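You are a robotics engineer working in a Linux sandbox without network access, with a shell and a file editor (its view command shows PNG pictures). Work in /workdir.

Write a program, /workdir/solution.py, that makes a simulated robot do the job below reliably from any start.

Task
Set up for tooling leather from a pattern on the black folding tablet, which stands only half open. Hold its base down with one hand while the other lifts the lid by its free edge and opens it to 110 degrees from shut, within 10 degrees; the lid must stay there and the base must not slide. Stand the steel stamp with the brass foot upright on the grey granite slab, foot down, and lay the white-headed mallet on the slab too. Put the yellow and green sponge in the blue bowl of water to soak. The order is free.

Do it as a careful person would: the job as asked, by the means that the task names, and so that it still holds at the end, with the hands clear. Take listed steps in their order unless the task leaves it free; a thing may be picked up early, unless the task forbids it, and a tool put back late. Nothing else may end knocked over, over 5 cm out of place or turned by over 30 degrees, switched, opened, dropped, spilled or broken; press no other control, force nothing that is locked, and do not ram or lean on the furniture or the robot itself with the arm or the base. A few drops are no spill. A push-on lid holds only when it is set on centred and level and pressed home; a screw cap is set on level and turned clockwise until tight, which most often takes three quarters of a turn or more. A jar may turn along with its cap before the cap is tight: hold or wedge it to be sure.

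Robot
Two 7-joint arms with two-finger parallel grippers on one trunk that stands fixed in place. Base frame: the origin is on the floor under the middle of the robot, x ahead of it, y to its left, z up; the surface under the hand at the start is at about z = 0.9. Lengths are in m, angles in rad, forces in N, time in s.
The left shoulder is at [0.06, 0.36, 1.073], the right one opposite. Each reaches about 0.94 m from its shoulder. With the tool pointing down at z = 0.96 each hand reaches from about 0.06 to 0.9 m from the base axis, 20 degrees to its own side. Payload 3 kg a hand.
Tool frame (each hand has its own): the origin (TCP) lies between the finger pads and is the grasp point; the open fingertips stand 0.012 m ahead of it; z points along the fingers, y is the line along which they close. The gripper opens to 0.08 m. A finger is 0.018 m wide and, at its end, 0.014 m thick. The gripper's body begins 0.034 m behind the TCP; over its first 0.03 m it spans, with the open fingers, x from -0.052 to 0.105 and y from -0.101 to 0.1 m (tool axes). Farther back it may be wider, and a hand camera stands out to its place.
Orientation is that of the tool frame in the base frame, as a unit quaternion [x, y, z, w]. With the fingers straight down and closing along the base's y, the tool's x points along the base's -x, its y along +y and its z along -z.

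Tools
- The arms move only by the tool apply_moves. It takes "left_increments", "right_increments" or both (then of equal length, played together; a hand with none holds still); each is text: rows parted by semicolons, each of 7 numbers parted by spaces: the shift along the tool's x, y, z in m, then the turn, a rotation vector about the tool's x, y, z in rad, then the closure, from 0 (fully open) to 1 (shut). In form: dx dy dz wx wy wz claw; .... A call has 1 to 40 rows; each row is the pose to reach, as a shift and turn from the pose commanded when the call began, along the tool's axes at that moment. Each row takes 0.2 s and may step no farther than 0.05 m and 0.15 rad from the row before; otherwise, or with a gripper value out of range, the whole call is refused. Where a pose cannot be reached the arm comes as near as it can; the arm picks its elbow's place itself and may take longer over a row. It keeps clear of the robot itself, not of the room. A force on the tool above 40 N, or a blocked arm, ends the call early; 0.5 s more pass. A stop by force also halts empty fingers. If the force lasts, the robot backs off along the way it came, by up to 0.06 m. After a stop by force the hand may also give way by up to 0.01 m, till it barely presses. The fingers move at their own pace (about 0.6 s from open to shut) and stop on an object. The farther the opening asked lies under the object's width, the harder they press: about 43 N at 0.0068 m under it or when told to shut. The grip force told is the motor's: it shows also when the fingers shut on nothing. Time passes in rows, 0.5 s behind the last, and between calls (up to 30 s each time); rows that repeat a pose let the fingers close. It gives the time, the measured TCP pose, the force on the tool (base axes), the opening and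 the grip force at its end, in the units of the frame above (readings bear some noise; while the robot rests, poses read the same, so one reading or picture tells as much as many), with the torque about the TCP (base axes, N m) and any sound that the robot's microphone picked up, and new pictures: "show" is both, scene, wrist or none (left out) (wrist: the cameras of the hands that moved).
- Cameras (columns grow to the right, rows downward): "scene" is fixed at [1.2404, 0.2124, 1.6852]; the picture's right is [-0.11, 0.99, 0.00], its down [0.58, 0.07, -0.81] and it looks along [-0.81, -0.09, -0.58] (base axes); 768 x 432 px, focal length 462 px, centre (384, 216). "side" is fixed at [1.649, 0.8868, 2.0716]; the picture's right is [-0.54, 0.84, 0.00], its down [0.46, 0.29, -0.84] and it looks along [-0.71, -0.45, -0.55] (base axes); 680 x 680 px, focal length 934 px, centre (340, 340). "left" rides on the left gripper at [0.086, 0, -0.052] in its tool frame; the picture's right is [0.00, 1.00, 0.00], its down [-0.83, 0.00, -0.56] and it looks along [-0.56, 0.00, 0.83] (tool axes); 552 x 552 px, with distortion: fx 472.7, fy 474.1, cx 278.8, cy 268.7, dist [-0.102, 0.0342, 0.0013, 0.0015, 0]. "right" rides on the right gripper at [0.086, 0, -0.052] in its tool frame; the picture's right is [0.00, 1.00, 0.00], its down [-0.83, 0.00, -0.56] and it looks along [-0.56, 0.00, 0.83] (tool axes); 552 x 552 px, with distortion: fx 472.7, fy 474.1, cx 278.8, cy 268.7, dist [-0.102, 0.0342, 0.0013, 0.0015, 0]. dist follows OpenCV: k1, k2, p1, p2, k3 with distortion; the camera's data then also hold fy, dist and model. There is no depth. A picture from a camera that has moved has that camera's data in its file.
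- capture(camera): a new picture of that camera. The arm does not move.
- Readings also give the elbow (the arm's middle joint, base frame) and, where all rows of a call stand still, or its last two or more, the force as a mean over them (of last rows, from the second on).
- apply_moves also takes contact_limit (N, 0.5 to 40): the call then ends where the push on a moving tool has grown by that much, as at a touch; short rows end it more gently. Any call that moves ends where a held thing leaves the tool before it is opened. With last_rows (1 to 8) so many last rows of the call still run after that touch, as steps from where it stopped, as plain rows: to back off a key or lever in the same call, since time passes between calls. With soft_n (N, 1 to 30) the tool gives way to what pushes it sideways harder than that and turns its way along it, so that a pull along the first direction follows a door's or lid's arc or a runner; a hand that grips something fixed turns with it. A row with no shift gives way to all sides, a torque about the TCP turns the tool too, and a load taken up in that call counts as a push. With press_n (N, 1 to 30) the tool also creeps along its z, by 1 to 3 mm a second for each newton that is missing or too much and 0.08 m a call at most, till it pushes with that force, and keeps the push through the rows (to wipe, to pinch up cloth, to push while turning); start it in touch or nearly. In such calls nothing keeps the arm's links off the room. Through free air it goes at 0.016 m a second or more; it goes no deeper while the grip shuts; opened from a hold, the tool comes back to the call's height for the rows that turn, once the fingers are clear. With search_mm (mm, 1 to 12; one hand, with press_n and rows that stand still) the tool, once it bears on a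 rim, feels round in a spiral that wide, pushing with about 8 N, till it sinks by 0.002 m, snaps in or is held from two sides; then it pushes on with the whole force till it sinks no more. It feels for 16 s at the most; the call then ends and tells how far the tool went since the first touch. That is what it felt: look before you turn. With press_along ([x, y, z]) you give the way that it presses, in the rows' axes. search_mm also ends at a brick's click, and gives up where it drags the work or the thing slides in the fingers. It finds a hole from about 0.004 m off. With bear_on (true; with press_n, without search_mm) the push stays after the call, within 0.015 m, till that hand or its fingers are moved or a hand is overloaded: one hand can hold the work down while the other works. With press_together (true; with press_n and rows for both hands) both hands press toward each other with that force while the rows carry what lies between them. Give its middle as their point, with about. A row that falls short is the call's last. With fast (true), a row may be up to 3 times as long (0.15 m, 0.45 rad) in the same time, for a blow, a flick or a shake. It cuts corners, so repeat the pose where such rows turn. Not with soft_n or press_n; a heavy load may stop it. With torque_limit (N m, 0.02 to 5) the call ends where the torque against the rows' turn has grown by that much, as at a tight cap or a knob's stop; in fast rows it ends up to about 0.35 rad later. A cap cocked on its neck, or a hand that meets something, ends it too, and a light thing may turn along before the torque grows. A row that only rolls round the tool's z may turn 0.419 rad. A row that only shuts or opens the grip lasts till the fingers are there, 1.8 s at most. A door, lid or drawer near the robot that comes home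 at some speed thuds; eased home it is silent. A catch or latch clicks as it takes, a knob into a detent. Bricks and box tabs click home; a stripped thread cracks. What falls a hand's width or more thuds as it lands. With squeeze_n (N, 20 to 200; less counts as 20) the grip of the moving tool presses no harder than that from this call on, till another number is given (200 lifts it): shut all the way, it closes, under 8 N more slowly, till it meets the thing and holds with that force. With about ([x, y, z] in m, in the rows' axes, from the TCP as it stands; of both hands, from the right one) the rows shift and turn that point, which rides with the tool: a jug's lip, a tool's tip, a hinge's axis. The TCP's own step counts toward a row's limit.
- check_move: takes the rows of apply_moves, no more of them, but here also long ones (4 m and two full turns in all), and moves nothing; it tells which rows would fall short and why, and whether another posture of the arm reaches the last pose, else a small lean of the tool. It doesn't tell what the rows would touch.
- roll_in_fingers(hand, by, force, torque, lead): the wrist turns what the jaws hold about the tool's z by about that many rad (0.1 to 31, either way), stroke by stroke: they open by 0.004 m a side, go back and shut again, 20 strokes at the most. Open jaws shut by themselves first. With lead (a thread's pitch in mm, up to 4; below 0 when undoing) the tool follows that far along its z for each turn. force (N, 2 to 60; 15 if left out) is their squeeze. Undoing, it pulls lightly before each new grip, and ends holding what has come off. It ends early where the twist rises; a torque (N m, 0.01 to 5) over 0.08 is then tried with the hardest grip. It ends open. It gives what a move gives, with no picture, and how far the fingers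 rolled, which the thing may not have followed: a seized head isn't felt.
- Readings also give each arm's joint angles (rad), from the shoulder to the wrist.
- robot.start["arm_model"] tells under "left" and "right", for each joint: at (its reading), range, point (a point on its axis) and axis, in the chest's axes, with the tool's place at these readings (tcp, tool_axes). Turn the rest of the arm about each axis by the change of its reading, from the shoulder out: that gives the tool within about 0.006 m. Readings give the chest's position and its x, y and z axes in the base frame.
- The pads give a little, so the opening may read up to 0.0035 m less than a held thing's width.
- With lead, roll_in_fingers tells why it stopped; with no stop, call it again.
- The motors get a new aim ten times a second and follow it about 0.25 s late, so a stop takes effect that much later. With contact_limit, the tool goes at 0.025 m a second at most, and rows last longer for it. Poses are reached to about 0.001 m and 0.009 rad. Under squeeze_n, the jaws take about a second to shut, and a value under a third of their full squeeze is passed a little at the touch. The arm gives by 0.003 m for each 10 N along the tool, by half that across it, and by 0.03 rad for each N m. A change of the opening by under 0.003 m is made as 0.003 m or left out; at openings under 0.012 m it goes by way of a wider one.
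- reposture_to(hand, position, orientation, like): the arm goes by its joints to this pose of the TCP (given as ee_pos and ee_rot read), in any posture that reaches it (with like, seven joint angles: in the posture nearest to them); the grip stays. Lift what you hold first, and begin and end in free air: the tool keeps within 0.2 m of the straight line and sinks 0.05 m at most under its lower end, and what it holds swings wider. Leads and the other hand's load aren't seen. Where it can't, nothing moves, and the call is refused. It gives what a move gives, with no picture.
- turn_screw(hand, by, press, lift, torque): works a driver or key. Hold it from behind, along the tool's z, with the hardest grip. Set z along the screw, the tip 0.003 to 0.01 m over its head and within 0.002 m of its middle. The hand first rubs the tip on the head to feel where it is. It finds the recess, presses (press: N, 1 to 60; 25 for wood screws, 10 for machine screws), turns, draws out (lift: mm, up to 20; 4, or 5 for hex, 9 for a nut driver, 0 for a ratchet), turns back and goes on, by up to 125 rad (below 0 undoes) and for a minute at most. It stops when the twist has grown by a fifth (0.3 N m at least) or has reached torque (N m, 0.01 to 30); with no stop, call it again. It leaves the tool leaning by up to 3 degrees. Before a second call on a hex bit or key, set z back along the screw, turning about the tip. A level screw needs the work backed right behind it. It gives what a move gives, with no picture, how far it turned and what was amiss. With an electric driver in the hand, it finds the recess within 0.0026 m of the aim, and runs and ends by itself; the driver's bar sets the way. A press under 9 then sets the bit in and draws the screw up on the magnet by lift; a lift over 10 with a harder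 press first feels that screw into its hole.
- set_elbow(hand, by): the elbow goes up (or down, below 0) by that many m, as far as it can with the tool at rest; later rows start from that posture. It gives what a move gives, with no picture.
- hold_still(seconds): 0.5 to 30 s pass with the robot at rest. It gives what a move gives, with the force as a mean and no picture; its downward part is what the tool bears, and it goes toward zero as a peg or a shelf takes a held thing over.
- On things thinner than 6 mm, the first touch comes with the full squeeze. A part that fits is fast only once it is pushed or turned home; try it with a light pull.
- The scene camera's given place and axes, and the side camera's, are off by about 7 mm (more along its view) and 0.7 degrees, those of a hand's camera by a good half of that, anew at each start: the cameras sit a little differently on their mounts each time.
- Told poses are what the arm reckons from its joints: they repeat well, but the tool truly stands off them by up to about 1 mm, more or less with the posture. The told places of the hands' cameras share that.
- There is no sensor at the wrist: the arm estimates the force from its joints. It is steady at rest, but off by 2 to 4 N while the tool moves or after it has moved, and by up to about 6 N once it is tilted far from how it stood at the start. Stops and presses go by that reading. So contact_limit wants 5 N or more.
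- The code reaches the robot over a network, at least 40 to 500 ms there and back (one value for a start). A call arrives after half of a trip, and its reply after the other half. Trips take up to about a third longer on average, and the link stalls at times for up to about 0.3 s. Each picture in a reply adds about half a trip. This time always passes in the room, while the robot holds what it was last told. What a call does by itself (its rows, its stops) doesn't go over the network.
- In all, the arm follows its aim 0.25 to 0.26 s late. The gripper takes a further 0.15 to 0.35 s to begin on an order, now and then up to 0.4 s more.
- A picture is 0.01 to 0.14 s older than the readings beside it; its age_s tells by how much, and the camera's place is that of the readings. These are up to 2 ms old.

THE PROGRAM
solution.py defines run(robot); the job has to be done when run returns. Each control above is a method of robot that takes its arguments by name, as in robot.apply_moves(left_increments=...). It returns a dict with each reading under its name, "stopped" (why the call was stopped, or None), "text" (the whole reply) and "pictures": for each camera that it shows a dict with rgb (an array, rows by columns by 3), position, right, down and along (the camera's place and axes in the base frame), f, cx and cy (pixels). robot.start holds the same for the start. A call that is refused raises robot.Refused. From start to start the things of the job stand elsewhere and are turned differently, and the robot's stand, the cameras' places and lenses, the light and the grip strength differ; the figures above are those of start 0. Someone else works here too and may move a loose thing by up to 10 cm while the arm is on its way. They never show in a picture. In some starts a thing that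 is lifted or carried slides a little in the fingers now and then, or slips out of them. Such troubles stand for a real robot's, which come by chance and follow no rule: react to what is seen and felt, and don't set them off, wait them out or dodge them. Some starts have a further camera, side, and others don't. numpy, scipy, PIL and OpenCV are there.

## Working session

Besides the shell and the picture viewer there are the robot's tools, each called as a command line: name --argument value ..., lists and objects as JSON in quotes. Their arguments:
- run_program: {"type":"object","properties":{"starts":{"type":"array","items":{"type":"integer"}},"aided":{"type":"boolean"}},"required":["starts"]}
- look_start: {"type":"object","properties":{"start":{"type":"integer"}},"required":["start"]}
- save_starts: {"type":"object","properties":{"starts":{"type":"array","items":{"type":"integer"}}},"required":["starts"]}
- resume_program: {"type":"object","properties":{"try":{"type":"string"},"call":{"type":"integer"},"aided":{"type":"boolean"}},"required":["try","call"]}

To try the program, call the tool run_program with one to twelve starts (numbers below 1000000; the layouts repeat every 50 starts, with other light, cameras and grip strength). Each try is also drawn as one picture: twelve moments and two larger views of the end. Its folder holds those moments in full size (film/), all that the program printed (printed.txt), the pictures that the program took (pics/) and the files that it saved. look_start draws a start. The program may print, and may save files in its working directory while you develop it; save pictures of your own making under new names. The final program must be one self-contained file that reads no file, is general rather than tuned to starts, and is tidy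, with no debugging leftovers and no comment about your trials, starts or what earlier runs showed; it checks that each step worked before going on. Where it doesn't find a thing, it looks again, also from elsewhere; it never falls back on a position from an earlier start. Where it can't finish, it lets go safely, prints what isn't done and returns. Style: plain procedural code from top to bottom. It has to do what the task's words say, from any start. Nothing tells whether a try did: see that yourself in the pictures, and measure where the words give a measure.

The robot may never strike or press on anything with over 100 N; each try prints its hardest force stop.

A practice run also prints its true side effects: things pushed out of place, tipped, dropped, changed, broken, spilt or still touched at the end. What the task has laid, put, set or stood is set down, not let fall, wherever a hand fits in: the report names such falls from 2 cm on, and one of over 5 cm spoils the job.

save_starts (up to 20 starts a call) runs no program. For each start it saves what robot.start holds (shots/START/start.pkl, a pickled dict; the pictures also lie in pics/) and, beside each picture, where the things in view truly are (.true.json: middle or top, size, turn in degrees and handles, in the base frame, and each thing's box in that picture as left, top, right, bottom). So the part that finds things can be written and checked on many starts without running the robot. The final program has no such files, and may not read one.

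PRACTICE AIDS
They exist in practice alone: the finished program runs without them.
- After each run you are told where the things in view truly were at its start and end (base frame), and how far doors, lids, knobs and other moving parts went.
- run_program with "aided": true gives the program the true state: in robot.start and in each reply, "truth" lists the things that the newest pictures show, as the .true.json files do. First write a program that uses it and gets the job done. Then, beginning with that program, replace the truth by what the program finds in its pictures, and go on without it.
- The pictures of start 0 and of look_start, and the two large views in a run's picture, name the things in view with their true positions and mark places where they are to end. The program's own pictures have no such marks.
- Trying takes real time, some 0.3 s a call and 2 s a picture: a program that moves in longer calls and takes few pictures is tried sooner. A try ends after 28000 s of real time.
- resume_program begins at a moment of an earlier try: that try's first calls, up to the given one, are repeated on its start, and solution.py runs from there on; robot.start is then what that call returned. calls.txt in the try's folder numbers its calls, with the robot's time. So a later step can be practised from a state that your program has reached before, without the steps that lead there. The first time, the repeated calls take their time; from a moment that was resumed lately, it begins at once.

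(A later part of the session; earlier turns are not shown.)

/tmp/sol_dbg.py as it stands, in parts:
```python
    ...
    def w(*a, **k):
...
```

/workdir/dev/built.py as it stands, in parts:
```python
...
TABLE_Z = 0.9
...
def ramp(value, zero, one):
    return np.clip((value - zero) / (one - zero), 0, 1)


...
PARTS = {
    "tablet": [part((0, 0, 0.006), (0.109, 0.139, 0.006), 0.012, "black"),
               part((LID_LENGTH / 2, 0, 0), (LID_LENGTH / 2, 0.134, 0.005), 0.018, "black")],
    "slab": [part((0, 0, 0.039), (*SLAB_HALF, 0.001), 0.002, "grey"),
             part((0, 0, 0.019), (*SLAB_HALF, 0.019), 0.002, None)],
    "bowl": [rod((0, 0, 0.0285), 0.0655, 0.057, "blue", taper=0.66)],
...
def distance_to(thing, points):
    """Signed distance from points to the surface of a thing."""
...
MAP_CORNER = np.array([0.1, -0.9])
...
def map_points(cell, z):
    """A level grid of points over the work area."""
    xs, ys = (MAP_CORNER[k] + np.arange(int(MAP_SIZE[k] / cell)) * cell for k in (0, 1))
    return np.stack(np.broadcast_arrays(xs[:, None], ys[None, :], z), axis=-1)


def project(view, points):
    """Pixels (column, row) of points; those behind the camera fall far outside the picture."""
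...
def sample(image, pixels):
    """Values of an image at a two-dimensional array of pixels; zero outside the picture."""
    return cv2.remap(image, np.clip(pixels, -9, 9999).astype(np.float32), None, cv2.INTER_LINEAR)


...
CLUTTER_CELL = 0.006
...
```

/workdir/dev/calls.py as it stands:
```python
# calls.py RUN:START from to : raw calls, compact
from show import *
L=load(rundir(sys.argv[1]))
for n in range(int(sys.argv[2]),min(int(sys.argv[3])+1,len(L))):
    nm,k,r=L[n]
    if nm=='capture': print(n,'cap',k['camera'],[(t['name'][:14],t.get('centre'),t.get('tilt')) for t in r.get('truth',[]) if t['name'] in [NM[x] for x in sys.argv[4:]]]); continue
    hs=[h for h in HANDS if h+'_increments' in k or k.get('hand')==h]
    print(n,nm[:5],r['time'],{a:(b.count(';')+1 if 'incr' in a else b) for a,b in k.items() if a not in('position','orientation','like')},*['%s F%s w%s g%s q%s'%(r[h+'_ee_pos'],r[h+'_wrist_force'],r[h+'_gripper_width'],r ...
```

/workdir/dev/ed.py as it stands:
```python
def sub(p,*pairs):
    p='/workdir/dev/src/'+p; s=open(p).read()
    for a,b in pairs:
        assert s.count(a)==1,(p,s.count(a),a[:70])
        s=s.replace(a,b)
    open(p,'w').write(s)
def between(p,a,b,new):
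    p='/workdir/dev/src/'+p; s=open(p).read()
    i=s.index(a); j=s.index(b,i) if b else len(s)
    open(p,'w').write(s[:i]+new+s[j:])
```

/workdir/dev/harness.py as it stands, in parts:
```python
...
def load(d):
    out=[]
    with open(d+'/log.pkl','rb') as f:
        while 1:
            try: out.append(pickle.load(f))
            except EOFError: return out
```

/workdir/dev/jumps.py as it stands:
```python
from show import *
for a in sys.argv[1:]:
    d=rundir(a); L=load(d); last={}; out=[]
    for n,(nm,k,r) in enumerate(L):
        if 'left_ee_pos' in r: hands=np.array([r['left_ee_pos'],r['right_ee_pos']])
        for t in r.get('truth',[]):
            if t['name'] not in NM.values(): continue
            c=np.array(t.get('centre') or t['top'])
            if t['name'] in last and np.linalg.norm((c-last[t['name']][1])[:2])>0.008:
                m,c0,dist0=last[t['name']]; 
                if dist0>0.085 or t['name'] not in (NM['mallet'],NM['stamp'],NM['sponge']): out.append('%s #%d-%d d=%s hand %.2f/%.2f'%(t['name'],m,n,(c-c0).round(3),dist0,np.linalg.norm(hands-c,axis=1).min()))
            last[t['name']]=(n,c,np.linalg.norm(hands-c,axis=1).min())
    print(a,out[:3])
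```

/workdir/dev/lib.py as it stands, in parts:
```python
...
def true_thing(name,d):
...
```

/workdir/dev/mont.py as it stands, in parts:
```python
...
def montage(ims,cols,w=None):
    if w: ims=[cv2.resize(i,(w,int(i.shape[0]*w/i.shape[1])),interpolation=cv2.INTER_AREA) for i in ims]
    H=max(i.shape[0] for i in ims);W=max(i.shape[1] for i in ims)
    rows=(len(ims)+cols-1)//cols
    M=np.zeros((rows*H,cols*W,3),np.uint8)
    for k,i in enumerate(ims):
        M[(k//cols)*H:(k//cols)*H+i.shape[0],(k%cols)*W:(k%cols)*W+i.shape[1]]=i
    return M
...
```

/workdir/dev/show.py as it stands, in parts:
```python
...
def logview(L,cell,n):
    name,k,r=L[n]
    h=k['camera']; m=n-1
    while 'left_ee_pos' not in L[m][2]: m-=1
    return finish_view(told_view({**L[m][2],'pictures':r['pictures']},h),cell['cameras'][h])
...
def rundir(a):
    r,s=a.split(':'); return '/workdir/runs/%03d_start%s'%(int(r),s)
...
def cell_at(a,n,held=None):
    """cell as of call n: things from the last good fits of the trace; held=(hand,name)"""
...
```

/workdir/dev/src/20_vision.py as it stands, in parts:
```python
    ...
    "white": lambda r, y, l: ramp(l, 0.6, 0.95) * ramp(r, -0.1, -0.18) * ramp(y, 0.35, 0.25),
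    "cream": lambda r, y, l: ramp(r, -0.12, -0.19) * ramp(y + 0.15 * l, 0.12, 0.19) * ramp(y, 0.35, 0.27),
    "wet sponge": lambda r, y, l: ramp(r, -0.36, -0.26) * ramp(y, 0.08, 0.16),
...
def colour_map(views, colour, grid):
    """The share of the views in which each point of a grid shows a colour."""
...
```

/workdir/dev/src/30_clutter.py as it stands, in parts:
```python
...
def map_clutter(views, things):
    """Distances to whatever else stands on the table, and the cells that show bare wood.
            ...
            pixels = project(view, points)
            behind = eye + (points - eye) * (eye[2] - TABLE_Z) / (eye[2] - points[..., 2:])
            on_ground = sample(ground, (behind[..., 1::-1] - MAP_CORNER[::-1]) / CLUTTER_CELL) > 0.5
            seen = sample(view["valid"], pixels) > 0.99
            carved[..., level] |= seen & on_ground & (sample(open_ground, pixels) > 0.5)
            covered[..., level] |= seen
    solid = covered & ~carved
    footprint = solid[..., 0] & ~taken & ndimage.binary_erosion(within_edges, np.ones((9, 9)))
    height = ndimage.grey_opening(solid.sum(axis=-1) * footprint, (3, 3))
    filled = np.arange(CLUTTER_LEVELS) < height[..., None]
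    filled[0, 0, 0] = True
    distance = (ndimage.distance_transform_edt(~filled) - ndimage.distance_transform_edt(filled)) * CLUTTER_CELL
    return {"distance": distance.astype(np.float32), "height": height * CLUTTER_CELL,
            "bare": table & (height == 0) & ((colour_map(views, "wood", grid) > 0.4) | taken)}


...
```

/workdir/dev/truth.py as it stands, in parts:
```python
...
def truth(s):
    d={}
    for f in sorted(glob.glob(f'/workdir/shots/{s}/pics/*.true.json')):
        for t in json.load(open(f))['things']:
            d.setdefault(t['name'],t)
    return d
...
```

run_program --starts '[38,39,42,44,45,46,47,48]' --aided true

```text
start 38: the program ran to its end; ended at 469 s after 220 calls; force stops 0; side effects: none; picture: runs/020_start38/film.png
truly, at the start (base frame, m): keyboard tablet middle [0.459, -0.119, 0.913], turned -88.0 degrees; tablet lid middle [0.418, -0.121, 1.02], turned to 59.8 degrees (shut 0.0, open 126.0); rosette stamp middle [0.46, 0.081, 0.949], turned -109.0 degrees; granite tooling slab top [0.705, 0.325, 0.94], turned -90.0 degrees; tooling mallet middle [0.653, -0.071, 0.919], turned 92.0 degrees; casing sponge middle [0.472, -0.378, 0.916]; casing bowl middle [0.49, 0.451, 0.929], turned 153.0 degrees; shift key middle [0.505, -0.214, 0.913], slid to -0.0 (shut 0.0, open 0.002); control key middle [0.523, -0.205, 0.913], slid to -0.0 (shut 0.0, open 0.002); function key middle [0.523, -0.222, 0.913], slid to -0.0 (shut 0.0, open 0.002); caps key middle [0.487, -0.219, 0.913], slid to -0.0 (shut 0.0, open 0.002); z key middle [0.504, -0.188, 0.913], slid to -0.0 (shut 0.0, open 0.002); alt key middle [0.522, -0.187, 0.913], slid to -0.0 (shut 0.0, open 0.002); a key middle [0.486, -0.197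, 0.913], slid to -0.0 (shut 0.0, open 0.002); s key middle [0.485, -0.18, 0.913], slid to -0.0 (shut 0.0, open 0.002); x key middle [0.503, -0.171, 0.913], slid to -0.0 (shut 0.0, open 0.002)
truly, at the end (base frame, m): keyboard tablet middle [0.459, -0.119, 0.913], turned -88.0 degrees; tablet lid middle [0.321, -0.124, 1.029], turned to 110.4 degrees (shut 0.0, open 126.0); rosette stamp middle [0.638, 0.223, 0.989], turned -101.0 degrees; granite tooling slab top [0.705, 0.325, 0.94], turned -90.0 degrees; tooling mallet middle [0.761, 0.321, 0.959], turned 100.0 degrees; casing sponge middle [0.491, 0.45, 0.943]; casing bowl middle [0.49, 0.451, 0.929], turned 153.0 degrees
truly, parts that move: tablet lid turns from 0 (shut) to 126 (open) degrees: 59.8 at the start, 59.7 to 110.4 on the way, 110.4 at the end; shift key slides from 0 (shut) to 2 (open) mm: -0 at the start, -0 to -0 on the way, -0 at the end; control key slides from 0 (shut) to 2 (open) mm: -0 at the start, -0 to -0 on the way, -0 at the end; function key slides from 0 (shut) to 2 (open) mm: -0 at the start, -0 to -0 on the way, -0 at the end; caps key slides from 0 (shut) to 2 (open) mm: -0 at the start, -0 to -0 on the way, -0 at the end; z key slides from 0 (shut) to 2 (open) mm: -0 at the start, -0 to -0 on the way, -0 at the end; alt key slides from 0 (shut) to 2 (open) mm: -0 at the start, -0 to -0 on the way, -0 at the end; a key slides from 0 (shut) to 2 (open) mm: -0 at the start, -0 to -0 on the way, -0 at the end

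start 39: the program ran to its end; ended at 472 s after 259 calls; force stops 0; side effects: none; picture: runs/020_start39/film.png
truly, at the start (base frame, m): keyboard tablet middle [0.436, -0.082, 0.913], turned 91.0 degrees; tablet lid middle [0.477, -0.081, 1.02], turned to 59.8 degrees (shut 0.0, open 126.0); rosette stamp middle [0.529, 0.375, 0.949], turned -138.0 degrees; granite tooling slab top [0.705, 0.275, 0.94], turned -90.0 degrees; tooling mallet middle [0.736, -0.204, 0.919], turned -89.0 degrees; casing sponge middle [0.534, -0.323, 0.916]; casing bowl middle [0.392, 0.5, 0.929], turned -180.0 degrees; equals key middle [0.45, -0.166, 0.913], slid to -0.0 (shut 0.0, open 0.002); minus key middle [0.45, -0.149, 0.913], slid to -0.0 (shut 0.0, open 0.002); delete key middle [0.451, -0.185, 0.913], slid to -0.0 (shut 0.0, open 0.002); open bracket key middle [0.432, -0.17, 0.913], slid to -0.0 (shut 0.0, open 0.002); p key middle [0.432, -0.152, 0.913], slid to -0.0 (shut 0.0, open 0.002); close bracket key middle [0.433, -0.187, 0.913], slid to -0.0 (shut 0.0, open 0.002); zero key middle [0.45, -0.131, 0.913], slid to -0.0 (shut 0.0, open 0.002); o key middle [0.432, -0.135, 0.913], slid to -0.0 (shut 0.0, open 0.002); semicolon key middle [0.414, -0.158, 0.913], slid to -0.0 (shut 0.0, open 0.002)
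truly, at the end (base frame, m): keyboard tablet middle [0.437, -0.083, 0.913], turned 91.0 degrees; tablet lid middle [0.575, -0.079, 1.029], turned to 110.1 degrees (shut 0.0, open 126.0); rosette stamp middle [0.64, 0.274, 0.989], turned -126.0 degrees; granite tooling slab top [0.705, 0.275, 0.94], turned -90.0 degrees; tooling mallet middle [0.762, 0.279, 0.959], turned -100.0 degrees; casing sponge middle [0.391, 0.5, 0.943]; casing bowl middle [0.392, 0.5, 0.929], turned -180.0 degrees
truly, parts that move: tablet lid turns from 0 (shut) to 126 (open) degrees: 59.8 at the start, 59.7 to 110.1 on the way, 110.1 at the end; equals key slides from 0 (shut) to 2 (open) mm: -0 at the start, -0 to -0 on the way, -0 at the end; minus key slides from 0 (shut) to 2 (open) mm: -0 at the start, -0 to -0 on the way, -0 at the end; delete key slides from 0 (shut) to 2 (open) mm: -0 at the start, -0 to -0 on the way, -0 at the end; open bracket key slides from 0 (shut) to 2 (open) mm: -0 at the start, -0 to -0 on the way, -0 at the end; p key slides from 0 (shut) to 2 (open) mm: -0 at the start, -0 to -0 on the way, -0 at the end; close bracket key slides from 0 (shut) to 2 (open) mm: -0 at the start, -0 to -0 on the way, -0 at the end; zero key slides from 0 (shut) to 2 (open) mm: -0 at the start, -0 to -0 on the way, -0 at the end

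start 42: the program ran to its end; ended at 419 s after 225 calls; force stops 0; side effects: none; picture: runs/020_start42/film.png
truly, at the start (base frame, m): keyboard tablet middle [0.368, -0.153, 0.913], turned -82.0 degrees; tablet lid middle [0.327, -0.159, 1.02], turned to 59.8 degrees (shut 0.0, open 126.0); rosette stamp middle [0.513, 0.158, 0.949], turned 10.0 degrees; granite tooling slab top [0.655, 0.175, 0.94], turned -90.0 degrees; tooling mallet middle [0.636, -0.279, 0.919], turned -70.0 degrees; casing sponge middle [0.368, -0.439, 0.916]; casing bowl middle [0.39, 0.417, 0.929], turned -100.0 degrees
truly, at the end (base frame, m): keyboard tablet middle [0.368, -0.153, 0.913], turned -82.0 degrees; tablet lid middle [0.232, -0.173, 1.029], turned to 110.0 degrees (shut 0.0, open 126.0); rosette stamp middle [0.588, 0.173, 0.989], turned 24.0 degrees; granite tooling slab top [0.655, 0.175, 0.94], turned -90.0 degrees; tooling mallet middle [0.693, 0.176, 0.959], turned -100.0 degrees; casing sponge middle [0.389, 0.417, 0.943]; casing bowl middle [0.39, 0.417, 0.929], turned -100.0 degrees
truly, parts that move: tablet lid turns from 0 (shut) to 126 (open) degrees: 59.8 at the start, 59.7 to 110 on the way, 110 at the end; space key slides from 0 (shut) to 2 (open) mm: -0 at the start, -0 to -0 on the way, -0 at the end; option key slides from 0 (shut) to 2 (open) mm: -0 at the start, -0 to -0 on the way, -0 at the end; command key slides from 0 (shut) to 2 (open) mm: -0 at the start, -0 to -0 on the way, -0 at the end; backward arrow key slides from 0 (shut) to 2 (open) mm: -0 at the start, -0 to -0 on the way, -0 at the end; n key slides from 0 (shut) to 2 (open) mm: -0 at the start, -0 to -0 on the way, -0 at the end; b key slides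 from 0 (shut) to 2 (open) mm: -0 at the start, -0 to -0 on the way, -0 at the end; m key slides from 0 (shut) to 2 (open) mm: -0 at the start, -0 to -0 on the way, -0 at the end

start 44: the program ran to its end; ended at 399 s after 222 calls; force stops 0; side effects: none; picture: runs/020_start44/film.png
truly, at the start (base frame, m): keyboard tablet middle [0.45, -0.15, 0.913], turned -90.0 degrees; tablet lid middle [0.409, -0.15, 1.02], turned to 59.8 degrees (shut 0.0, open 126.0); rosette stamp middle [0.531, 0.345, 0.949], turned -85.0 degrees; granite tooling slab top [0.705, 0.225, 0.94], turned -90.0 degrees; tooling mallet middle [0.632, -0.182, 0.919], turned -92.0 degrees; casing sponge middle [0.383, -0.385, 0.916]; casing bowl middle [0.568, 0.472, 0.929], turned 39.0 degrees; granite tooling slab middle [0.705, 0.225, 0.92], turned -90.0 degrees
truly, at the end (base frame, m): keyboard tablet middle [0.451, -0.15, 0.913], turned -90.0 degrees; tablet lid middle [0.313, -0.15, 1.029], turned to 110.0 degrees (shut 0.0, open 126.0); rosette stamp middle [0.77, 0.226, 0.989], turned -62.0 degrees; granite tooling slab top [0.705, 0.225, 0.94], turned -90.0 degrees; tooling mallet middle [0.646, 0.227, 0.959], turned -80.0 degrees; casing sponge middle [0.568, 0.473, 0.942]; casing bowl middle [0.568, 0.472, 0.929], turned 39.0 degrees
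truly, parts that move: tablet lid turns from 0 (shut) to 126 (open) degrees: 59.8 at the start, 59.7 to 110 on the way, 110 at the end; option key slides from 0 (shut) to 2 (open) mm: -0 at the start, -0 to -0 on the way, -0 at the end; space key slides from 0 (shut) to 2 (open) mm: -0 at the start, -0 to -0 on the way, -0 at the end; backward arrow key slides from 0 (shut) to 2 (open) mm: -0 at the start, -0 to -0 on the way, -0 at the end; m key slides from 0 (shut) to 2 (open) mm: -0 at the start, -0 to -0 on the way, -0 at the end; n key slides from 0 (shut) to 2 (open) mm: -0 at the start, -0 to -0 on the way, -0 at the end; comma key slides from 0 (shut) to 2 (open) mm: -0 at the start, -0 to -0 on the way, -0 at the end; b key slides from 0 (shut) to 2 (open) mm: -0 at the start, -0 to -0 on the way, -0 at the end

start 45: the program ran to its end; ended at 585 s after 262 calls; force stops 0; side effects: none; picture: runs/020_start45/film.png
truly, at the start (base frame, m): keyboard tablet middle [0.424, -0.157, 0.913], turned 103.0 degrees; tablet lid middle [0.464, -0.148, 1.02], turned to 59.8 degrees (shut 0.0, open 126.0); rosette stamp middle [0.343, 0.196, 0.949], turned 109.0 degrees; granite tooling slab top [0.705, 0.225, 0.94], turned -90.0 degrees; tooling mallet middle [0.705, -0.248, 0.919], turned -125.0 degrees; casing sponge middle [0.369, -0.569, 0.916]; casing bowl middle [0.371, 0.342, 0.929], turned -101.0 degrees
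truly, at the end (base frame, m): keyboard tablet middle [0.426, -0.158, 0.913], turned 103.0 degrees; tablet lid middle [0.56, -0.126, 1.029], turned to 109.9 degrees (shut 0.0, open 126.0); rosette stamp middle [0.769, 0.321, 0.989], turned 112.0 degrees; granite tooling slab top [0.705, 0.225, 0.94], turned -90.0 degrees; tooling mallet middle [0.646, 0.227, 0.959], turned -80.0 degrees; casing sponge middle [0.372, 0.342, 0.941]; casing bowl middle [0.371, 0.342, 0.929], turned -101.0 degrees
truly, parts that move: tablet lid turns from 0 (shut) to 126 (open) degrees: 59.8 at the start, 59.7 to 109.9 on the way, 109.9 at the end; back key slides from 0 (shut) to 2 (open) mm: -0 at the start, -0 to -0 on the way, -0 at the end; paste key slides from 0 (shut) to 2 (open) mm: -0 at the start, -0 to -0 on the way, -0 at the end; play key slides from 0 (shut) to 2 (open) mm: -0 at the start, -0 to -0 on the way, -0 at the end; copy key slides from 0 (shut) to 2 (open) mm: -0 at the start, -0 to -0 on the way, -0 at the end; next key slides from 0 (shut) to 2 (open) mm: -0 at the start, -0 to -0 on the way, -0 at the end; find key slides from 0 (shut) to 2 (open) mm: -0 at the start, -0 to -0 on the way, -0 at the end; mute key slides from 0 (shut) to 2 (open) mm: -0 at the start, -0 to -0 on the way, -0 at the end
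the stamp slipped from the fingers

start 46: the program ran to its end; ended at 554 s after 274 calls; force stops 0; side effects: none; picture: runs/020_start46/film.png
truly, at the start (base frame, m): keyboard tablet middle [0.328, -0.04, 0.913], turned 6.0 degrees; tablet lid middle [0.332, -0.081, 1.02], turned to 59.8 degrees (shut 0.0, open 126.0); rosette stamp middle [0.309, 0.223, 0.949], turned 172.0 degrees; granite tooling slab top [0.605, 0.225, 0.94], turned -90.0 degrees; tooling mallet middle [0.666, -0.23, 0.919], turned -87.0 degrees; casing sponge middle [0.383, -0.468, 0.916]; casing bowl middle [0.355, 0.457, 0.929], turned 41.0 degrees; glass cleaner trigger middle [0.874, 0.255, 1.08], turned to -0.0 degrees (shut 0.0, open 20.0); granite tooling slab middle [0.605, 0.225, 0.92], turned -90.0 degrees; lid middle [0.925, 0.145, 1.139], turned -80.0 degrees; tab key middle [0.43, -0.024, 0.913], slid to -0.0 (shut 0.0, open 0.002); felt buffing block middle [0.575, 0.015, 0.916], turned -15.0 degrees; stoneware mug middle [0.822, -0.21, 0.955], turned -90.0 degrees; caps key middle [0.426, -0.006, 0.913], slid to -0.0 (shut 0.0, open 0.002)
truly, at the end (base frame, m): keyboard tablet middle [0.328, -0.041, 0.913], turned 5.0 degrees; tablet lid middle [0.341, -0.178, 1.029], turned to 110.0 degrees (shut 0.0, open 126.0); rosette stamp middle [0.539, 0.176, 0.989], turned 174.0 degrees; granite tooling slab top [0.605, 0.225, 0.94], turned -90.0 degrees; tooling mallet middle [0.663, 0.228, 0.959], turned -100.0 degrees; casing sponge middle [0.355, 0.456, 0.943]; casing bowl middle [0.355, 0.457, 0.929], turned 41.0 degrees; crystal stopper middle [0.732, -0.622, 1.107], turned -47.0 degrees
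truly, parts that move: tablet lid turns from 0 (shut) to 126 (open) degrees: 59.8 at the start, 59.5 to 110 on the way, 110 at the end; glass cleaner trigger turns from 0 (shut) to 20 (open) degrees: -0 at the start, -0 to -0 on the way, -0 at the end; tab key slides from 0 (shut) to 2 (open) mm: -0 at the start, -0 to -0 on the way, -0 at the end; caps key slides from 0 (shut) to 2 (open) mm: -0 at the start, -0 to -0 on the way, -0 at the end; shift key slides from 0 (shut) to 2 (open) mm: -0 at the start, -0 to -0 on the way, -0 at the end; control key slides from 0 (shut) to 2 (open) mm: -0 at the start, -0 to -0 on the way, -0 at the end; space key slides from 0 (shut) to 2 (open) mm: -0 at the start, -0 to -0 on the way, -0 at the end; escape key slides from 0 (shut) to 2 (open) mm: -0 at the start, -0 to -0 on the way, -0 at the end
the mallet slipped from the fingers
the sponge is no longer where it was

start 47: the program ran to its end; ended at 491 s after 232 calls; force stops 0; side effects: none; picture: runs/020_start47/film.png
truly, at the start (base frame, m): keyboard tablet middle [0.35, -0.15, 0.913], turned -90.0 degrees; tablet lid middle [0.309, -0.15, 1.02], turned to 59.8 degrees (shut 0.0, open 126.0); rosette stamp middle [0.328, 0.09, 0.949], turned 55.0 degrees; granite tooling slab top [0.605, 0.225, 0.94], turned -90.0 degrees; tooling mallet middle [0.634, -0.222, 0.919], turned 91.0 degrees; casing sponge middle [0.388, -0.498, 0.916]; casing bowl middle [0.382, 0.452, 0.929], turned -32.0 degrees
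truly, at the end (base frame, m): keyboard tablet middle [0.35, -0.15, 0.913], turned -90.0 degrees; tablet lid middle [0.212, -0.15, 1.029], turned to 110.3 degrees (shut 0.0, open 126.0); rosette stamp middle [0.539, 0.172, 0.989], turned 62.0 degrees; granite tooling slab top [0.605, 0.225, 0.94], turned -90.0 degrees; tooling mallet middle [0.664, 0.22, 0.959], turned 100.0 degrees; casing sponge middle [0.382, 0.452, 0.942]; casing bowl middle [0.382, 0.452, 0.929], turned -32.0 degrees; crystal stopper middle [0.732, -0.622, 1.107], turned -47.0 degrees
truly, parts that move: tablet lid turns from 0 (shut) to 126 (open) degrees: 59.8 at the start, 59.7 to 110.3 on the way, 110.3 at the end; option key slides from 0 (shut) to 2 (open) mm: -0 at the start, -0 to -0 on the way, -0 at the end; space key slides from 0 (shut) to 2 (open) mm: -0 at the start, -0 to -0 on the way, -0 at the end; backward arrow key slides from 0 (shut) to 2 (open) mm: -0 at the start, -0 to -0 on the way, -0 at the end; down arrow key slides from 0 (shut) to 2 (open) mm: -0 at the start, -0 to -0 on the way, -0 at the end; m key slides from 0 (shut) to 2 (open) mm: -0 at the start, -0 to -0 on the way, -0 at the end; forward arrow key slides from 0 (shut) to 2 (open) mm: -0 at the start, -0 to -0 on the way, -0 at the end; n key slides from 0 (shut) to 2 (open) mm: -0 at the start, -0 to -0 on the way, -0 at the end

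start 48: the program ran to its end; ended at 471 s after 235 calls; force stops 0; side effects: none; picture: runs/020_start48/film.png
truly, at the start (base frame, m): keyboard tablet middle [0.313, -0.016, 0.913], turned 92.0 degrees; tablet lid middle [0.354, -0.015, 1.02], turned to 59.8 degrees (shut 0.0, open 126.0); rosette stamp middle [0.402, 0.409, 0.949], turned 100.0 degrees; granite tooling slab top [0.605, 0.275, 0.94], turned -90.0 degrees; tooling mallet middle [0.561, -0.153, 0.919], turned 75.0 degrees; casing sponge middle [0.392, -0.497, 0.916]; casing bowl middle [0.296, 0.533, 0.929], turned 92.0 degrees; delete key middle [0.329, -0.119, 0.913], slid to -0.0 (shut 0.0, open 0.002); equals key middle [0.328, -0.1, 0.913], slid to -0.0 (shut 0.0, open 0.002); zero key middle [0.327, -0.065, 0.913], slid to -0.0 (shut 0.0, open 0.002); nine key middle [0.327, -0.048, 0.913], slid to -0.0 (shut 0.0, open 0.002); open bracket key middle [0.31, -0.104, 0.913], slid to -0.0 (shut 0.0, open 0.002); p key middle [0.309, -0.086, 0.913], slid to -0.0 (shut 0.0, open 0.002); o key middle [0.309, -0.069, 0.913], slid to -0.0 (shut 0.0, open 0.002); enter key middle [0.292, -0.115, 0.913], slid to -0.0 (shut 0.0, open 0.002); seven key middle [0.326, -0.014, 0.913], slid to -0.0 (shut 0.0, open 0.002)
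truly, at the end (base frame, m): keyboard tablet middle [0.314, -0.017, 0.913], turned 92.0 degrees; tablet lid middle [0.451, -0.012, 1.029], turned to 109.7 degrees (shut 0.0, open 126.0); rosette stamp middle [0.54, 0.223, 0.989], turned 89.0 degrees; granite tooling slab top [0.605, 0.275, 0.94], turned -90.0 degrees; tooling mallet middle [0.663, 0.271, 0.959], turned 99.0 degrees; casing sponge middle [0.296, 0.532, 0.942]; casing bowl middle [0.296, 0.533, 0.929], turned 92.0 degrees; crystal stopper middle [0.732, -0.572, 1.107], turned -47.0 degrees
truly, parts that move: tablet lid turns from 0 (shut) to 126 (open) degrees: 59.8 at the start, 59.7 to 109.7 on the way, 109.7 at the end; delete key slides from 0 (shut) to 2 (open) mm: -0 at the start, -0 to -0 on the way, -0 at the end; equals key slides from 0 (shut) to 2 (open) mm: -0 at the start, -0 to -0 on the way, -0 at the end; zero key slides from 0 (shut) to 2 (open) mm: -0 at the start, -0 to -0 on the way, -0 at the end; nine key slides from 0 (shut) to 2 (open) mm: -0 at the start, -0 to -0 on the way, -0 at the end; open bracket key slides from 0 (shut) to 2 (open) mm: -0 at the start, -0 to -0 on the way, -0 at the end; p key slides from 0 (shut) to 2 (open) mm: -0 at the start, -0 to -0 on the way, -0 at the end; o key slides from 0 (shut) to 2 (open) mm: -0 at the start, -0 to -0 on the way, -0 at the end
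```

```bash
cd /workdir/dev; python jumps.py 20:45 20:46 | cut -c1-400; for a in 017_start37 020_start45 020_start46; do echo == $a; grep -n "slipped" -B7 -A22 -m1 ../runs/$a/trace.txt | grep -v "<follow\|>travel" | sed 's/, /,/g' | cut -c1-150; done;  grep -n "no longer" -B8 -A14 -m1 ../runs/020_start46/trace.txt | grep -v "<follow\|>travel" | sed 's/, /,/g' | cut -c1-150
```

```text
20:45 []
20:46 []
== 017_start37
20-    <refine #41 <mallet 0.78 P[0.6352,-0.0317,0.925][2.3,2.4,-86.8]>  
22-      <set_opening #43 0.0234 l [0.6375,-0.0744,0.9247] F[0.1,1.3,1.3] w0.0234 g37.5 
23-    <close_on #44 True  
24-      <refine #46 <mallet 0.56 P[0.635,-0.0319,0.9241][2.8,3.0,-86.6]>  
25-    <seen_in_hand #46 [P[0.0426,0.0,0.0007][0.0,-176.5,0.0],0.5570]  
26:!transfer RuntimeError('the mallet slipped from the fingers')
27->get_clear #47 t=85.8 
31->find_again #50 t=94.1  mallet right
38-  <search #60 <mallet 0.99 P[0.6363,-0.0321,0.925][2.3,2.4,-87.0]>  cpu 2.5
39-  <refine #60 <mallet 0.99 P[0.6361,-0.0326,0.9269][3.4,2.6,-86.9]>  
40->get_clear #60 t=110.6 
43-<choose_transfer #62 [-0.0046,left,P[0.0429,0.0,0.002][-0.0,177.0,-0.0],False]  cpu 3.2
44->transfer #62 t=118.8  mallet [left,P[0.0429,0.0,0.002][-0.0,177.0,-0.0],False]
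45-  >pick #62 t=118.8  left mallet P[0.0429,0.0,0.002][-0.0,177.0,-0.0]
48-    <refine #66 <mallet 0.80 P[0.6367,-0.0322,0.925][2.3,2.4,-87.0]>  
== 020_start45
55-    <close_on #75 True  
56-      <refine #77 <stamp 0.50 P[0.3476,0.1941,0.9027][-1.2,-1.0,5.6]>  
57-    <seen_in_hand #77 [P[0.0177,-0.001,0.0676][156.5,-74.1,-18.7],0.5000]  
58-  >look_in_hand #78 t=160.8 
59-      <refine #80 <stamp 0.50 P[0.3484,0.1945,0.9274][-1.5,-1.3,5.6]>  
60-    <seen_in_hand #80 [P[0.0179,-0.0015,0.0675][156.3,-74.0,-19.2],0.5000]  
61-  >carry #80 t=162.1  [A(96,4,4),A(96,)]
62:  !carry RuntimeError('the stamp slipped from the fingers')
63-!transfer RuntimeError('the stamp slipped from the fingers')
64->get_clear #82 t=173.6 
67->find_again #86 t=187.8  stamp left
74-  <search #96 <stamp 0.70 P[0.6191,0.444,0.917][-29.0,92.2,26.4]>  
75-  <refine #96 <stamp 0.70 P[0.6201,0.4443,0.9161][-32.7,96.2,28.0]>  
76->get_clear #96 t=206.1 
78-<choose_transfer #98 [6.2868,left,P[-0.006,0.0,0.0494][-0.0,74.6,-0.0],True]  cpu 5.4
79->transfer #98 t=212.5  stamp [left,P[-0.006,0.0,0.0494][-0.0,74.6,-0.0],True]
80-  >pick #98 t=212.5  left stamp P[-0.006,0.0,0.0494][-0.0,74.6,-0.0]
83-    <refine #101 <stamp 0.65 P[0.619,0.4434,0.917][-31.9,91.5,29.0]>  
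== 020_start46
18-    <refine #40 <mallet 0.91 P[0.6721,-0.337,0.925][-2.5,2.3,93.1]>  
20-      <set_opening #42 0.0235 r [0.6691,-0.2944,0.9243] F[-0.4,-0.6,1.0] w0.0235 g32.5 
21-    <close_on #43 True  
22-      <refine #45 <mallet 0.33 P[0.6714,-0.3374,0.9255][-2.7,2.2,93.2]>  
23-    <seen_in_hand #45 [P[0.043,-0.0001,-0.0009][-0.4,-176.6,15.4],0.3284]  
24:!transfer RuntimeError('the mallet slipped from the fingers')
25->get_clear #46 t=81.7 
28->find_again #48 t=89.1  mallet right
35-  <search #58 <mallet 1.00 P[0.6783,-0.3366,0.925][-2.5,2.3,94.7]>  
36-  <refine #58 <mallet 1.00 P[0.6781,-0.3366,0.9258][-3.0,1.9,94.7]>  
37->get_clear #58 t=106.7 
39-<choose_transfer #60 [1.2640,right,P[0.0429,0.0,0.002][-0.8,167.4,-14.7],False]  
40->transfer #60 t=113.8  mallet [right,P[0.0429,0.0,0.002][-0.8,167.4,-14.7],False]
41-  >pick #60 t=113.8  right mallet P[0.0429,0.0,0.002][-0.8,167.4,-14.7]
44-    <refine #63 <mallet 0.88 P[0.6788,-0.3362,0.925][-2.5,2.3,94.7]>  
46-    <refine #66 <mallet 0.91 P[0.6777,-0.3363,0.925][-2.5,2.3,94.1]>  
139->get_clear #157 t=307.0 
141-<choose_transfer #160 [1.2964,left,P[0.0,0.0,0.013][180.0,0.0,0.0],False]  
142->transfer #160 t=315.7  sponge [left,P[0.0,0.0,0.013][180.0,0.0,0.0],False]
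143-  >pick #160 t=315.7  left sponge P[0.0,0.0,0.013][180.0,0.0,0.0]
146-    <refine #164 <sponge 0.51 P[0.6941,-0.0356,0.916][0.0,0.0,61.4]>  
147:  !pick RuntimeError('the sponge is no longer where it was')
148-!transfer RuntimeError('the sponge is no longer where it was')
149->get_clear #164 t=324.4 
151->find_again #166 t=331.6  sponge right
158-  <sponge_soaks #176 False  
159-  <search #176 <sponge 0.83 P[0.6972,-0.0338,0.942][0.0,0.0,60.5]>  
160-  <refine #176 <sponge 1.00 P[0.7012,-0.0326,0.9337][0.7,-0.8,61.4]>  
161-  <refine #176 <sponge 0.91 P[0.7011,-0.0322,0.9364][-31.0,-25.0,58.5]>  
```

```bash
cd /workdir/dev; python calls.py 17:37 47 47 | cut -c1-250; python calls.py 20:46 46 46 | cut -c1-250;  python calls.py 20:45 81 82 | cut -c1-250; cat > z9.py <<'E'
from show import *
ims=[]
for a in sys.argv[1:]:
    d=rundir(a); L=load(d); cell=pickle.load(open(d+'/cell.pkl','rb'))
    V=[logview(L,cell,n) for n in range(1,35) if L[n][0]=='capture']
    g=map_points(0.002,TABLE_Z+0.005); st=[]
    for v in V:
        p=project(v,g); ok=sample(v['valid'],p)>0.99; im=sample(v['rgb'][:,:,::-1].copy(),p).astype(np.float32); im[~ok]=np.nan; st.append(im)
    med=np.nan_to_num(np.nanmedian(st,axis=0)); med=(255*(med/255)**0.8).astype(np.uint8)
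    b=cv2.resize(cell['clutter']['bare'].astype(np.uint8),med.shape[1::-1],interpolation=cv2.INTER_NEAREST)
    med[cv2.morphologyEx(b,cv2.MORPH_GRADIENT,np.ones((2,2)))>0]=(0,255,0)
    ims.append(med)
cv2.imwrite('m.png',np.vstack([cv2.resize(i,None,fx=1.4,fy=1.4) for i in ims]))
E
python z9.py 20:46 17:39 2>/dev/null
```

```text
47 apply 85.8 {'left_increments': 4} [0.6378, -0.0744, 0.9501] F[-0.7, 0.9, -0.4] w0.0 g28.5 q[0.6, 0.66, 0.06, 1.42, -0.04, 1.06, -0.84] stopped in row 4 (left hand): the held thing left the tool; the comman
46 apply 81.7 {'right_increments': 4} [0.6699, -0.2945, 0.9498] F[-0.9, -0.8, -0.2] w0.0 g25.7 q[0.53, 0.3, -0.43, 2.1, 0.19, 0.6, -1.64] stopped in row 4 (right hand): the held thing left the tool; the comma
81 apply 170.5 {'left_increments': 21} [0.5308, 0.404, 1.023] F[-0.9, -0.3, -1.2] w0.0147 g25.3 q[1.16, -0.32, -1.22, 2.29, -0.3, 1.09, -2.71] 
82 apply 173.6 {'left_increments': 20} [0.6351, 0.4185, 1.0335] F[-1.4, 0.6, 0.1] w0.0 g7.8 q[1.96, -0.42, -1.97, 1.9, -0.29, 1.19, -2.28] stopped in row 11 (left hand): the held thing left the tool; the comma
```

View /workdir/dev/m.png

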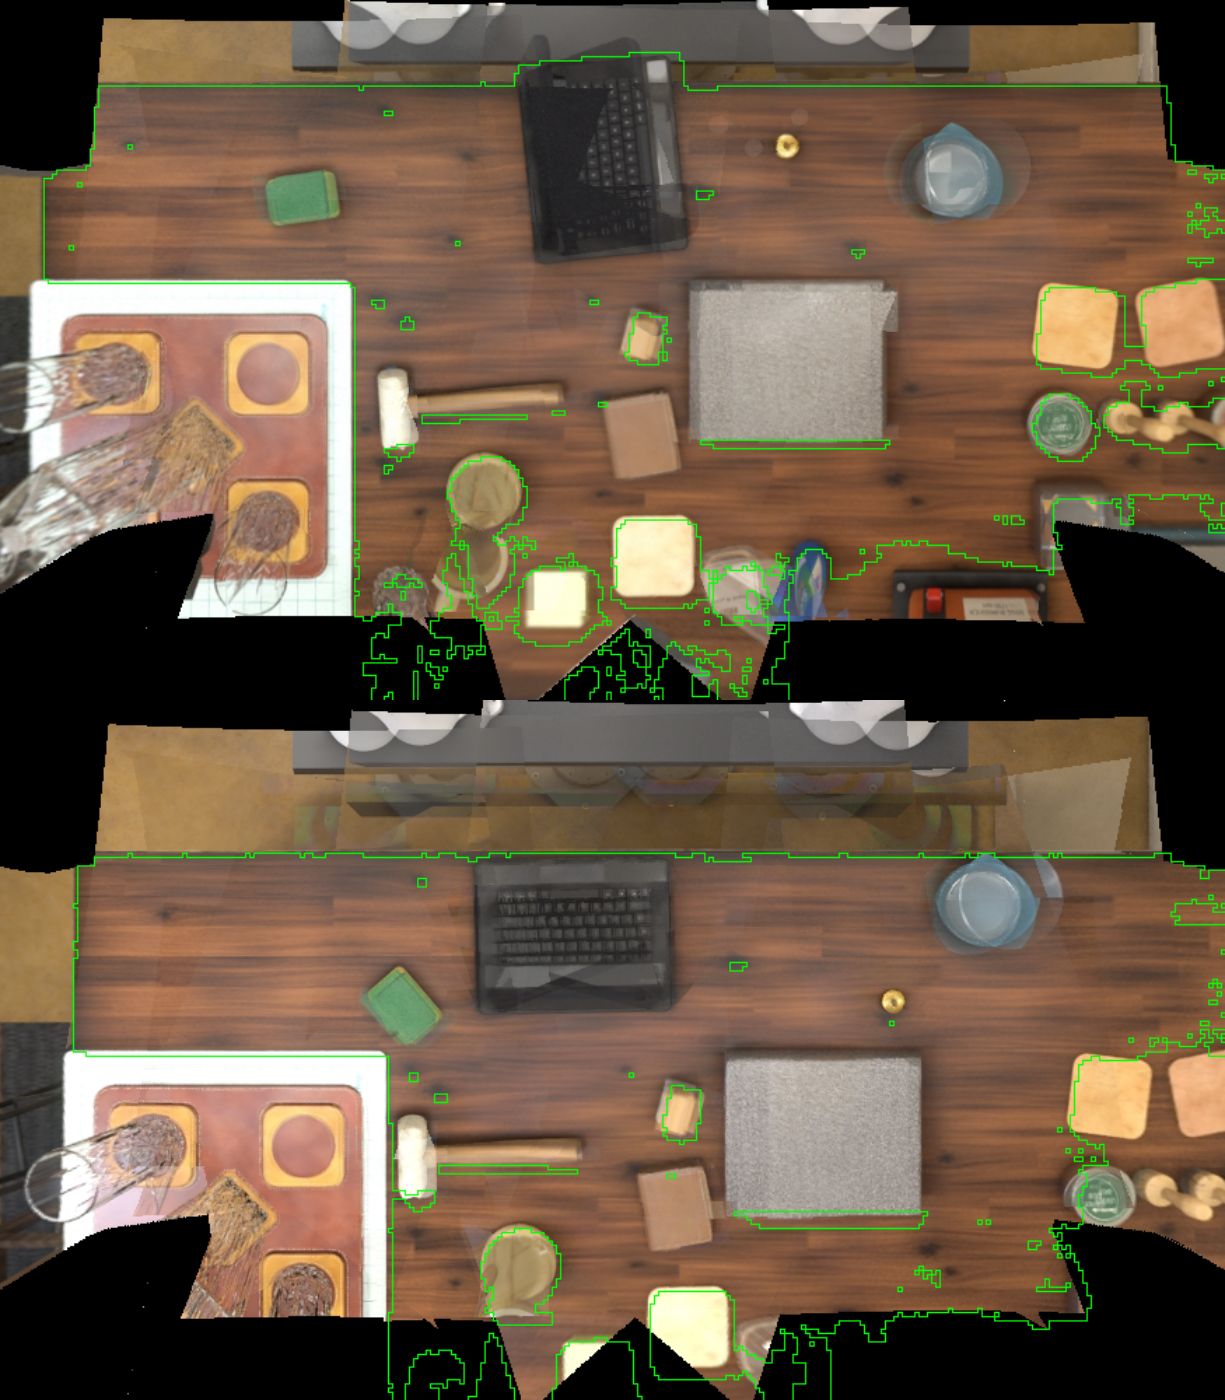

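```bash
cd /workdir/dev; cat > z10.py <<'E'
from show import *
import warnings; warnings.simplefilter('ignore')
rows=[]
for a in sys.argv[1:]:
    d=rundir(a); L=load(d); cell=pickle.load(open(d+'/cell.pkl','rb'))
    V=[logview(L,cell,n) for n in range(1,35) if L[n][0]=='capture']
    g=map_points(CLUTTER_CELL,TABLE_Z+0.005); st=[]
    for v in V:
        p=project(v,g); ok=sample(v['valid'],p)>0.99; t=sample(cv2.blur(v['tones'],(5,5)),p); t[~ok]=np.nan; st.append(t)
    med=np.nan_to_num(np.nanmedian(st,axis=0))
    slab=cell['things']['slab']['pose'][:3,3]; w=((slab[:2]+[0.11,-0.21]-MAP_CORNER)/CLUTTER_CELL).astype(int)
    bare=cell['clutter']['bare']&(np.min([distance_to(t,g) for t in [true_thing(n,truth(int(a.split(':')[1]))) for n in PARTS]],axis=0)>0.03)&(g[...,0]<0.8)&(abs(g[...,1])<0.35)
    bare[w[0]-13:w[0]+13,w[1]-12:w[1]+12]=False
    sm=ndimage.uniform_filter(med,(5,5,1)); bare=ndimage.binary_erosion(bare,np.ones((5,5)))
    print(a,'wallet',sm[w[0],w[1]].round(3),'wood 2%',np.percentile(sm[bare],2,axis=0).round(3),'50',np.percentile(sm[bare],50,axis=0).round(3),'98%',np.percentile(sm[bare],98,axis=0).round(3))
    rows.append(np.hstack([np.clip(128+med[10:140,70:230,k]*s,0,255) for k,s in ((0,700),(1,1200),(2,200))]).astype(np.uint8))
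cv2.imwrite('m.png',cv2.resize(np.vstack(rows[:3]),None,fx=2.6,fy=2.6))
E
python z10.py 20:46 17:39 20:44 20:45 20:47 20:48 20:38 20:42 17:35 17:36 17:37 17:40 17:41 15:12 15:13 15:16 15:18
```

```text
20:46 wallet [-0.057  0.079  0.409] wood 2% [-0.091 -0.045 -0.292] 50 [-0.005 -0.008  0.005] 98% [0.097 0.079 0.167]
17:39 wallet [-0.029  0.085  0.387] wood 2% [-0.093 -0.057 -0.138] 50 [-0.019 -0.017  0.039] 98% [0.051 0.035 0.214]
20:44 wallet [-0.05   0.1    0.361] wood 2% [-0.072 -0.037 -0.125] 50 [-0.002 -0.004  0.03 ] 98% [0.069 0.04  0.206]
20:45 wallet [-0.039  0.1    0.346] wood 2% [-0.082 -0.044 -0.12 ] 50 [-0.011 -0.018  0.023] 98% [0.068 0.046 0.179]
20:47 wallet [-0.053  0.062  0.431] wood 2% [-0.088 -0.049 -0.217] 50 [-0.011 -0.015  0.029] 98% [0.091 0.07  0.182]
20:48 wallet [-0.053  0.075  0.374] wood 2% [-0.077 -0.052 -0.281] 50 [ 0.001 -0.009  0.022] 98% [0.089 0.054 0.181]
20:38 wallet [-0.027  0.08   0.353] wood 2% [-0.087 -0.033 -0.17 ] 50 [ 0.002 -0.005  0.053] 98% [0.065 0.029 0.226]
20:42 wallet [-0.047  0.067  0.386] wood 2% [-0.084 -0.049 -0.151] 50 [-0.007 -0.013  0.03 ] 98% [0.072 0.034 0.17 ]
17:35 wallet [-0.047  0.073  0.384] wood 2% [-0.082 -0.049 -0.185] 50 [-0.003 -0.014  0.02 ] 98% [0.064 0.044 0.202]
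17:36 wallet [-0.042  0.067  0.404] wood 2% [-0.114 -0.042 -0.262] 50 [ 0.013 -0.005  0.008] 98% [0.082 0.059 0.19 ]
17:37 wallet [-0.032  0.068  0.379] wood 2% [-0.087 -0.056 -0.266] 50 [-0.004 -0.014  0.017] 98% [0.096 0.054 0.164]
17:40 wallet [-0.044  0.077  0.377] wood 2% [-0.103 -0.053 -0.32 ] 50 [-0.014 -0.015  0.033] 98% [0.069 0.045 0.183]
17:41 wallet [-0.034  0.086  0.375] wood 2% [-0.072 -0.042 -0.116] 50 [ 0.001 -0.008  0.033] 98% [0.073 0.034 0.189]
15:12 wallet [-0.042  0.095  0.409] wood 2% [-0.113 -0.046 -0.275] 50 [-0.004 -0.009  0.038] 98% [0.059 0.043 0.188]
15:13 wallet [-0.044  0.072  0.481] wood 2% [-0.087 -0.053 -0.246] 50 [-0.005 -0.012  0.03 ] 98% [0.071 0.051 0.163]
15:16 wallet [-0.035  0.08   0.348] wood 2% [-0.08  -0.058 -0.212] 50 [ 0.001 -0.004  0.012] 98% [0.069 0.044 0.159]
15:18 wallet [-0.033  0.067  0.409] wood 2% [-0.086 -0.061 -0.27 ] 50 [-0.012 -0.019  0.064] 98% [0.096 0.059 0.208]
```

View /workdir/dev/m.png

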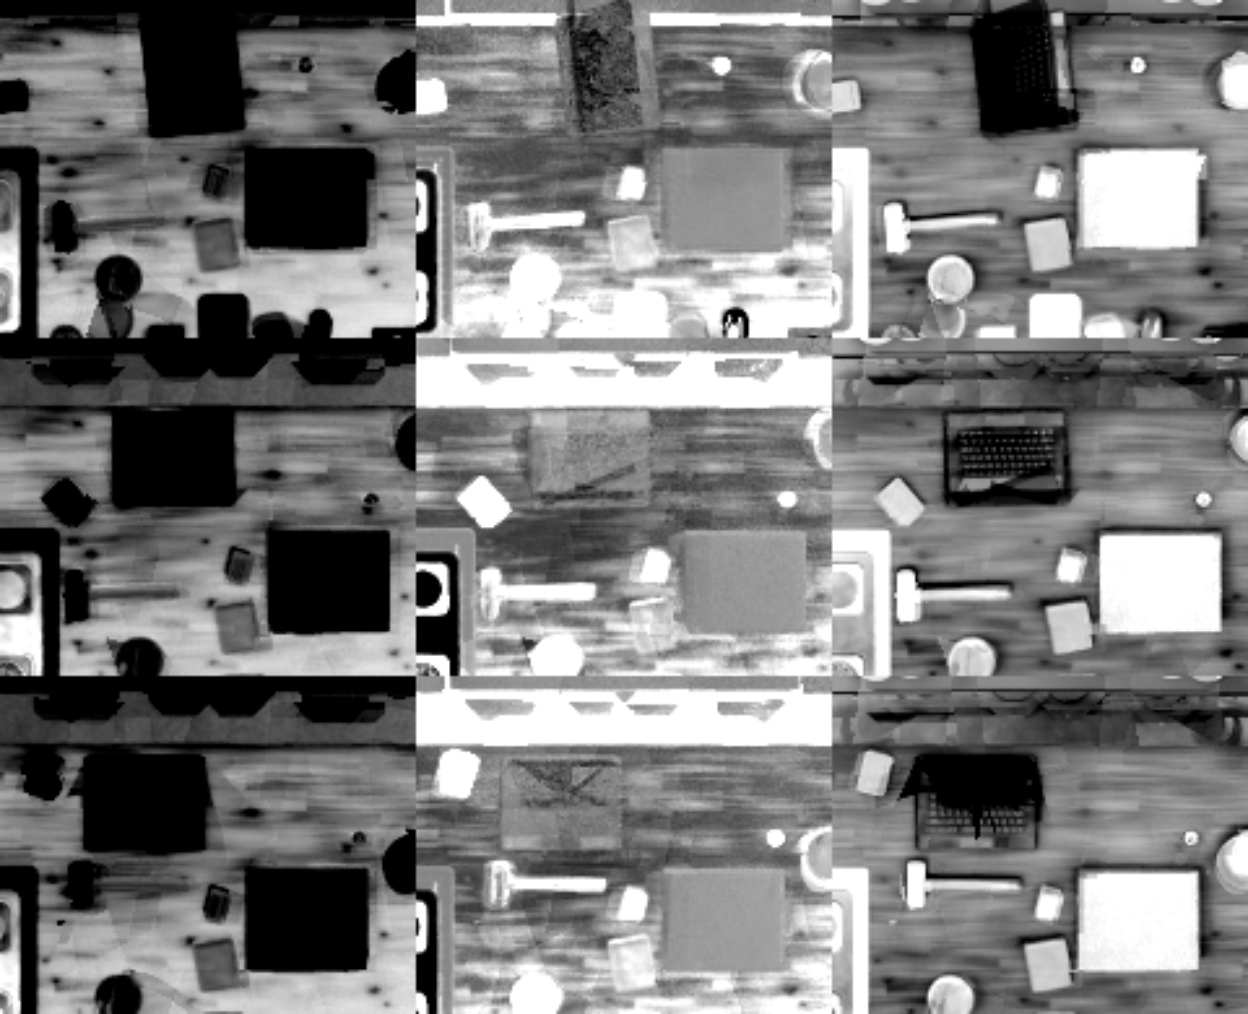

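```bash
cd /workdir/dev; cat > /tmp/e.py <<'E'
import sys; sys.path.insert(0,'/workdir/dev')
from ed import *
sub('20_vision.py',('''    "cream": lambda''','''    "pale": lambda r, y, l: ramp(l + y, 0.28, 0.4) * ramp(r, -0.22, -0.16),
    "cream": lambda'''))
sub('30_clutter.py',('''    height = ndimage.grey_opening(solid.sum(axis=-1) * footprint, (3, 3))
''','''    height = ndimage.grey_opening(solid.sum(axis=-1) * footprint, (3, 3))
    # A broad patch that has the wood's hue but is paler counts as a flat thing.
    pale = ndimage.binary_opening(colour_map(views, "pale", grid + 0.01 * Z) > 0.5, np.ones((6, 6)))
    height = np.maximum(height, 3 * (pale & (within_edges > 0)))
'''))
E
python /tmp/e.py; cat > z11.py <<'E'
from show import *
ims=[]
for a in sys.argv[1:]:
    cell,L=cell_at(a,34)
    V=[logview(L,cell,n) for n in range(1,35) if L[n][0]=='capture']
    C=map_clutter(V,cell['things']); h=C['height']
    im=np.zeros((*h.shape,3),np.uint8); im[C['bare']]=(40,70,110); im[h>0]=cv2.applyColorMap(np.clip(h*1200,0,255).astype(np.uint8),cv2.COLORMAP_JET)[h>0]
    g=map_points(CLUTTER_CELL,TABLE_Z+0.005); im[np.min([distance_to(t,g) for t in cell['things'].values()],axis=0)<0]=255
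    ims.append(im)
cv2.imwrite('m.png',montage(ims,3,w=500))
E
python z11.py 20:46 17:39 20:44 20:45 20:47 20:48 20:38 20:42 17:35 17:36 17:37 15:13
```

```text
(no output)
```

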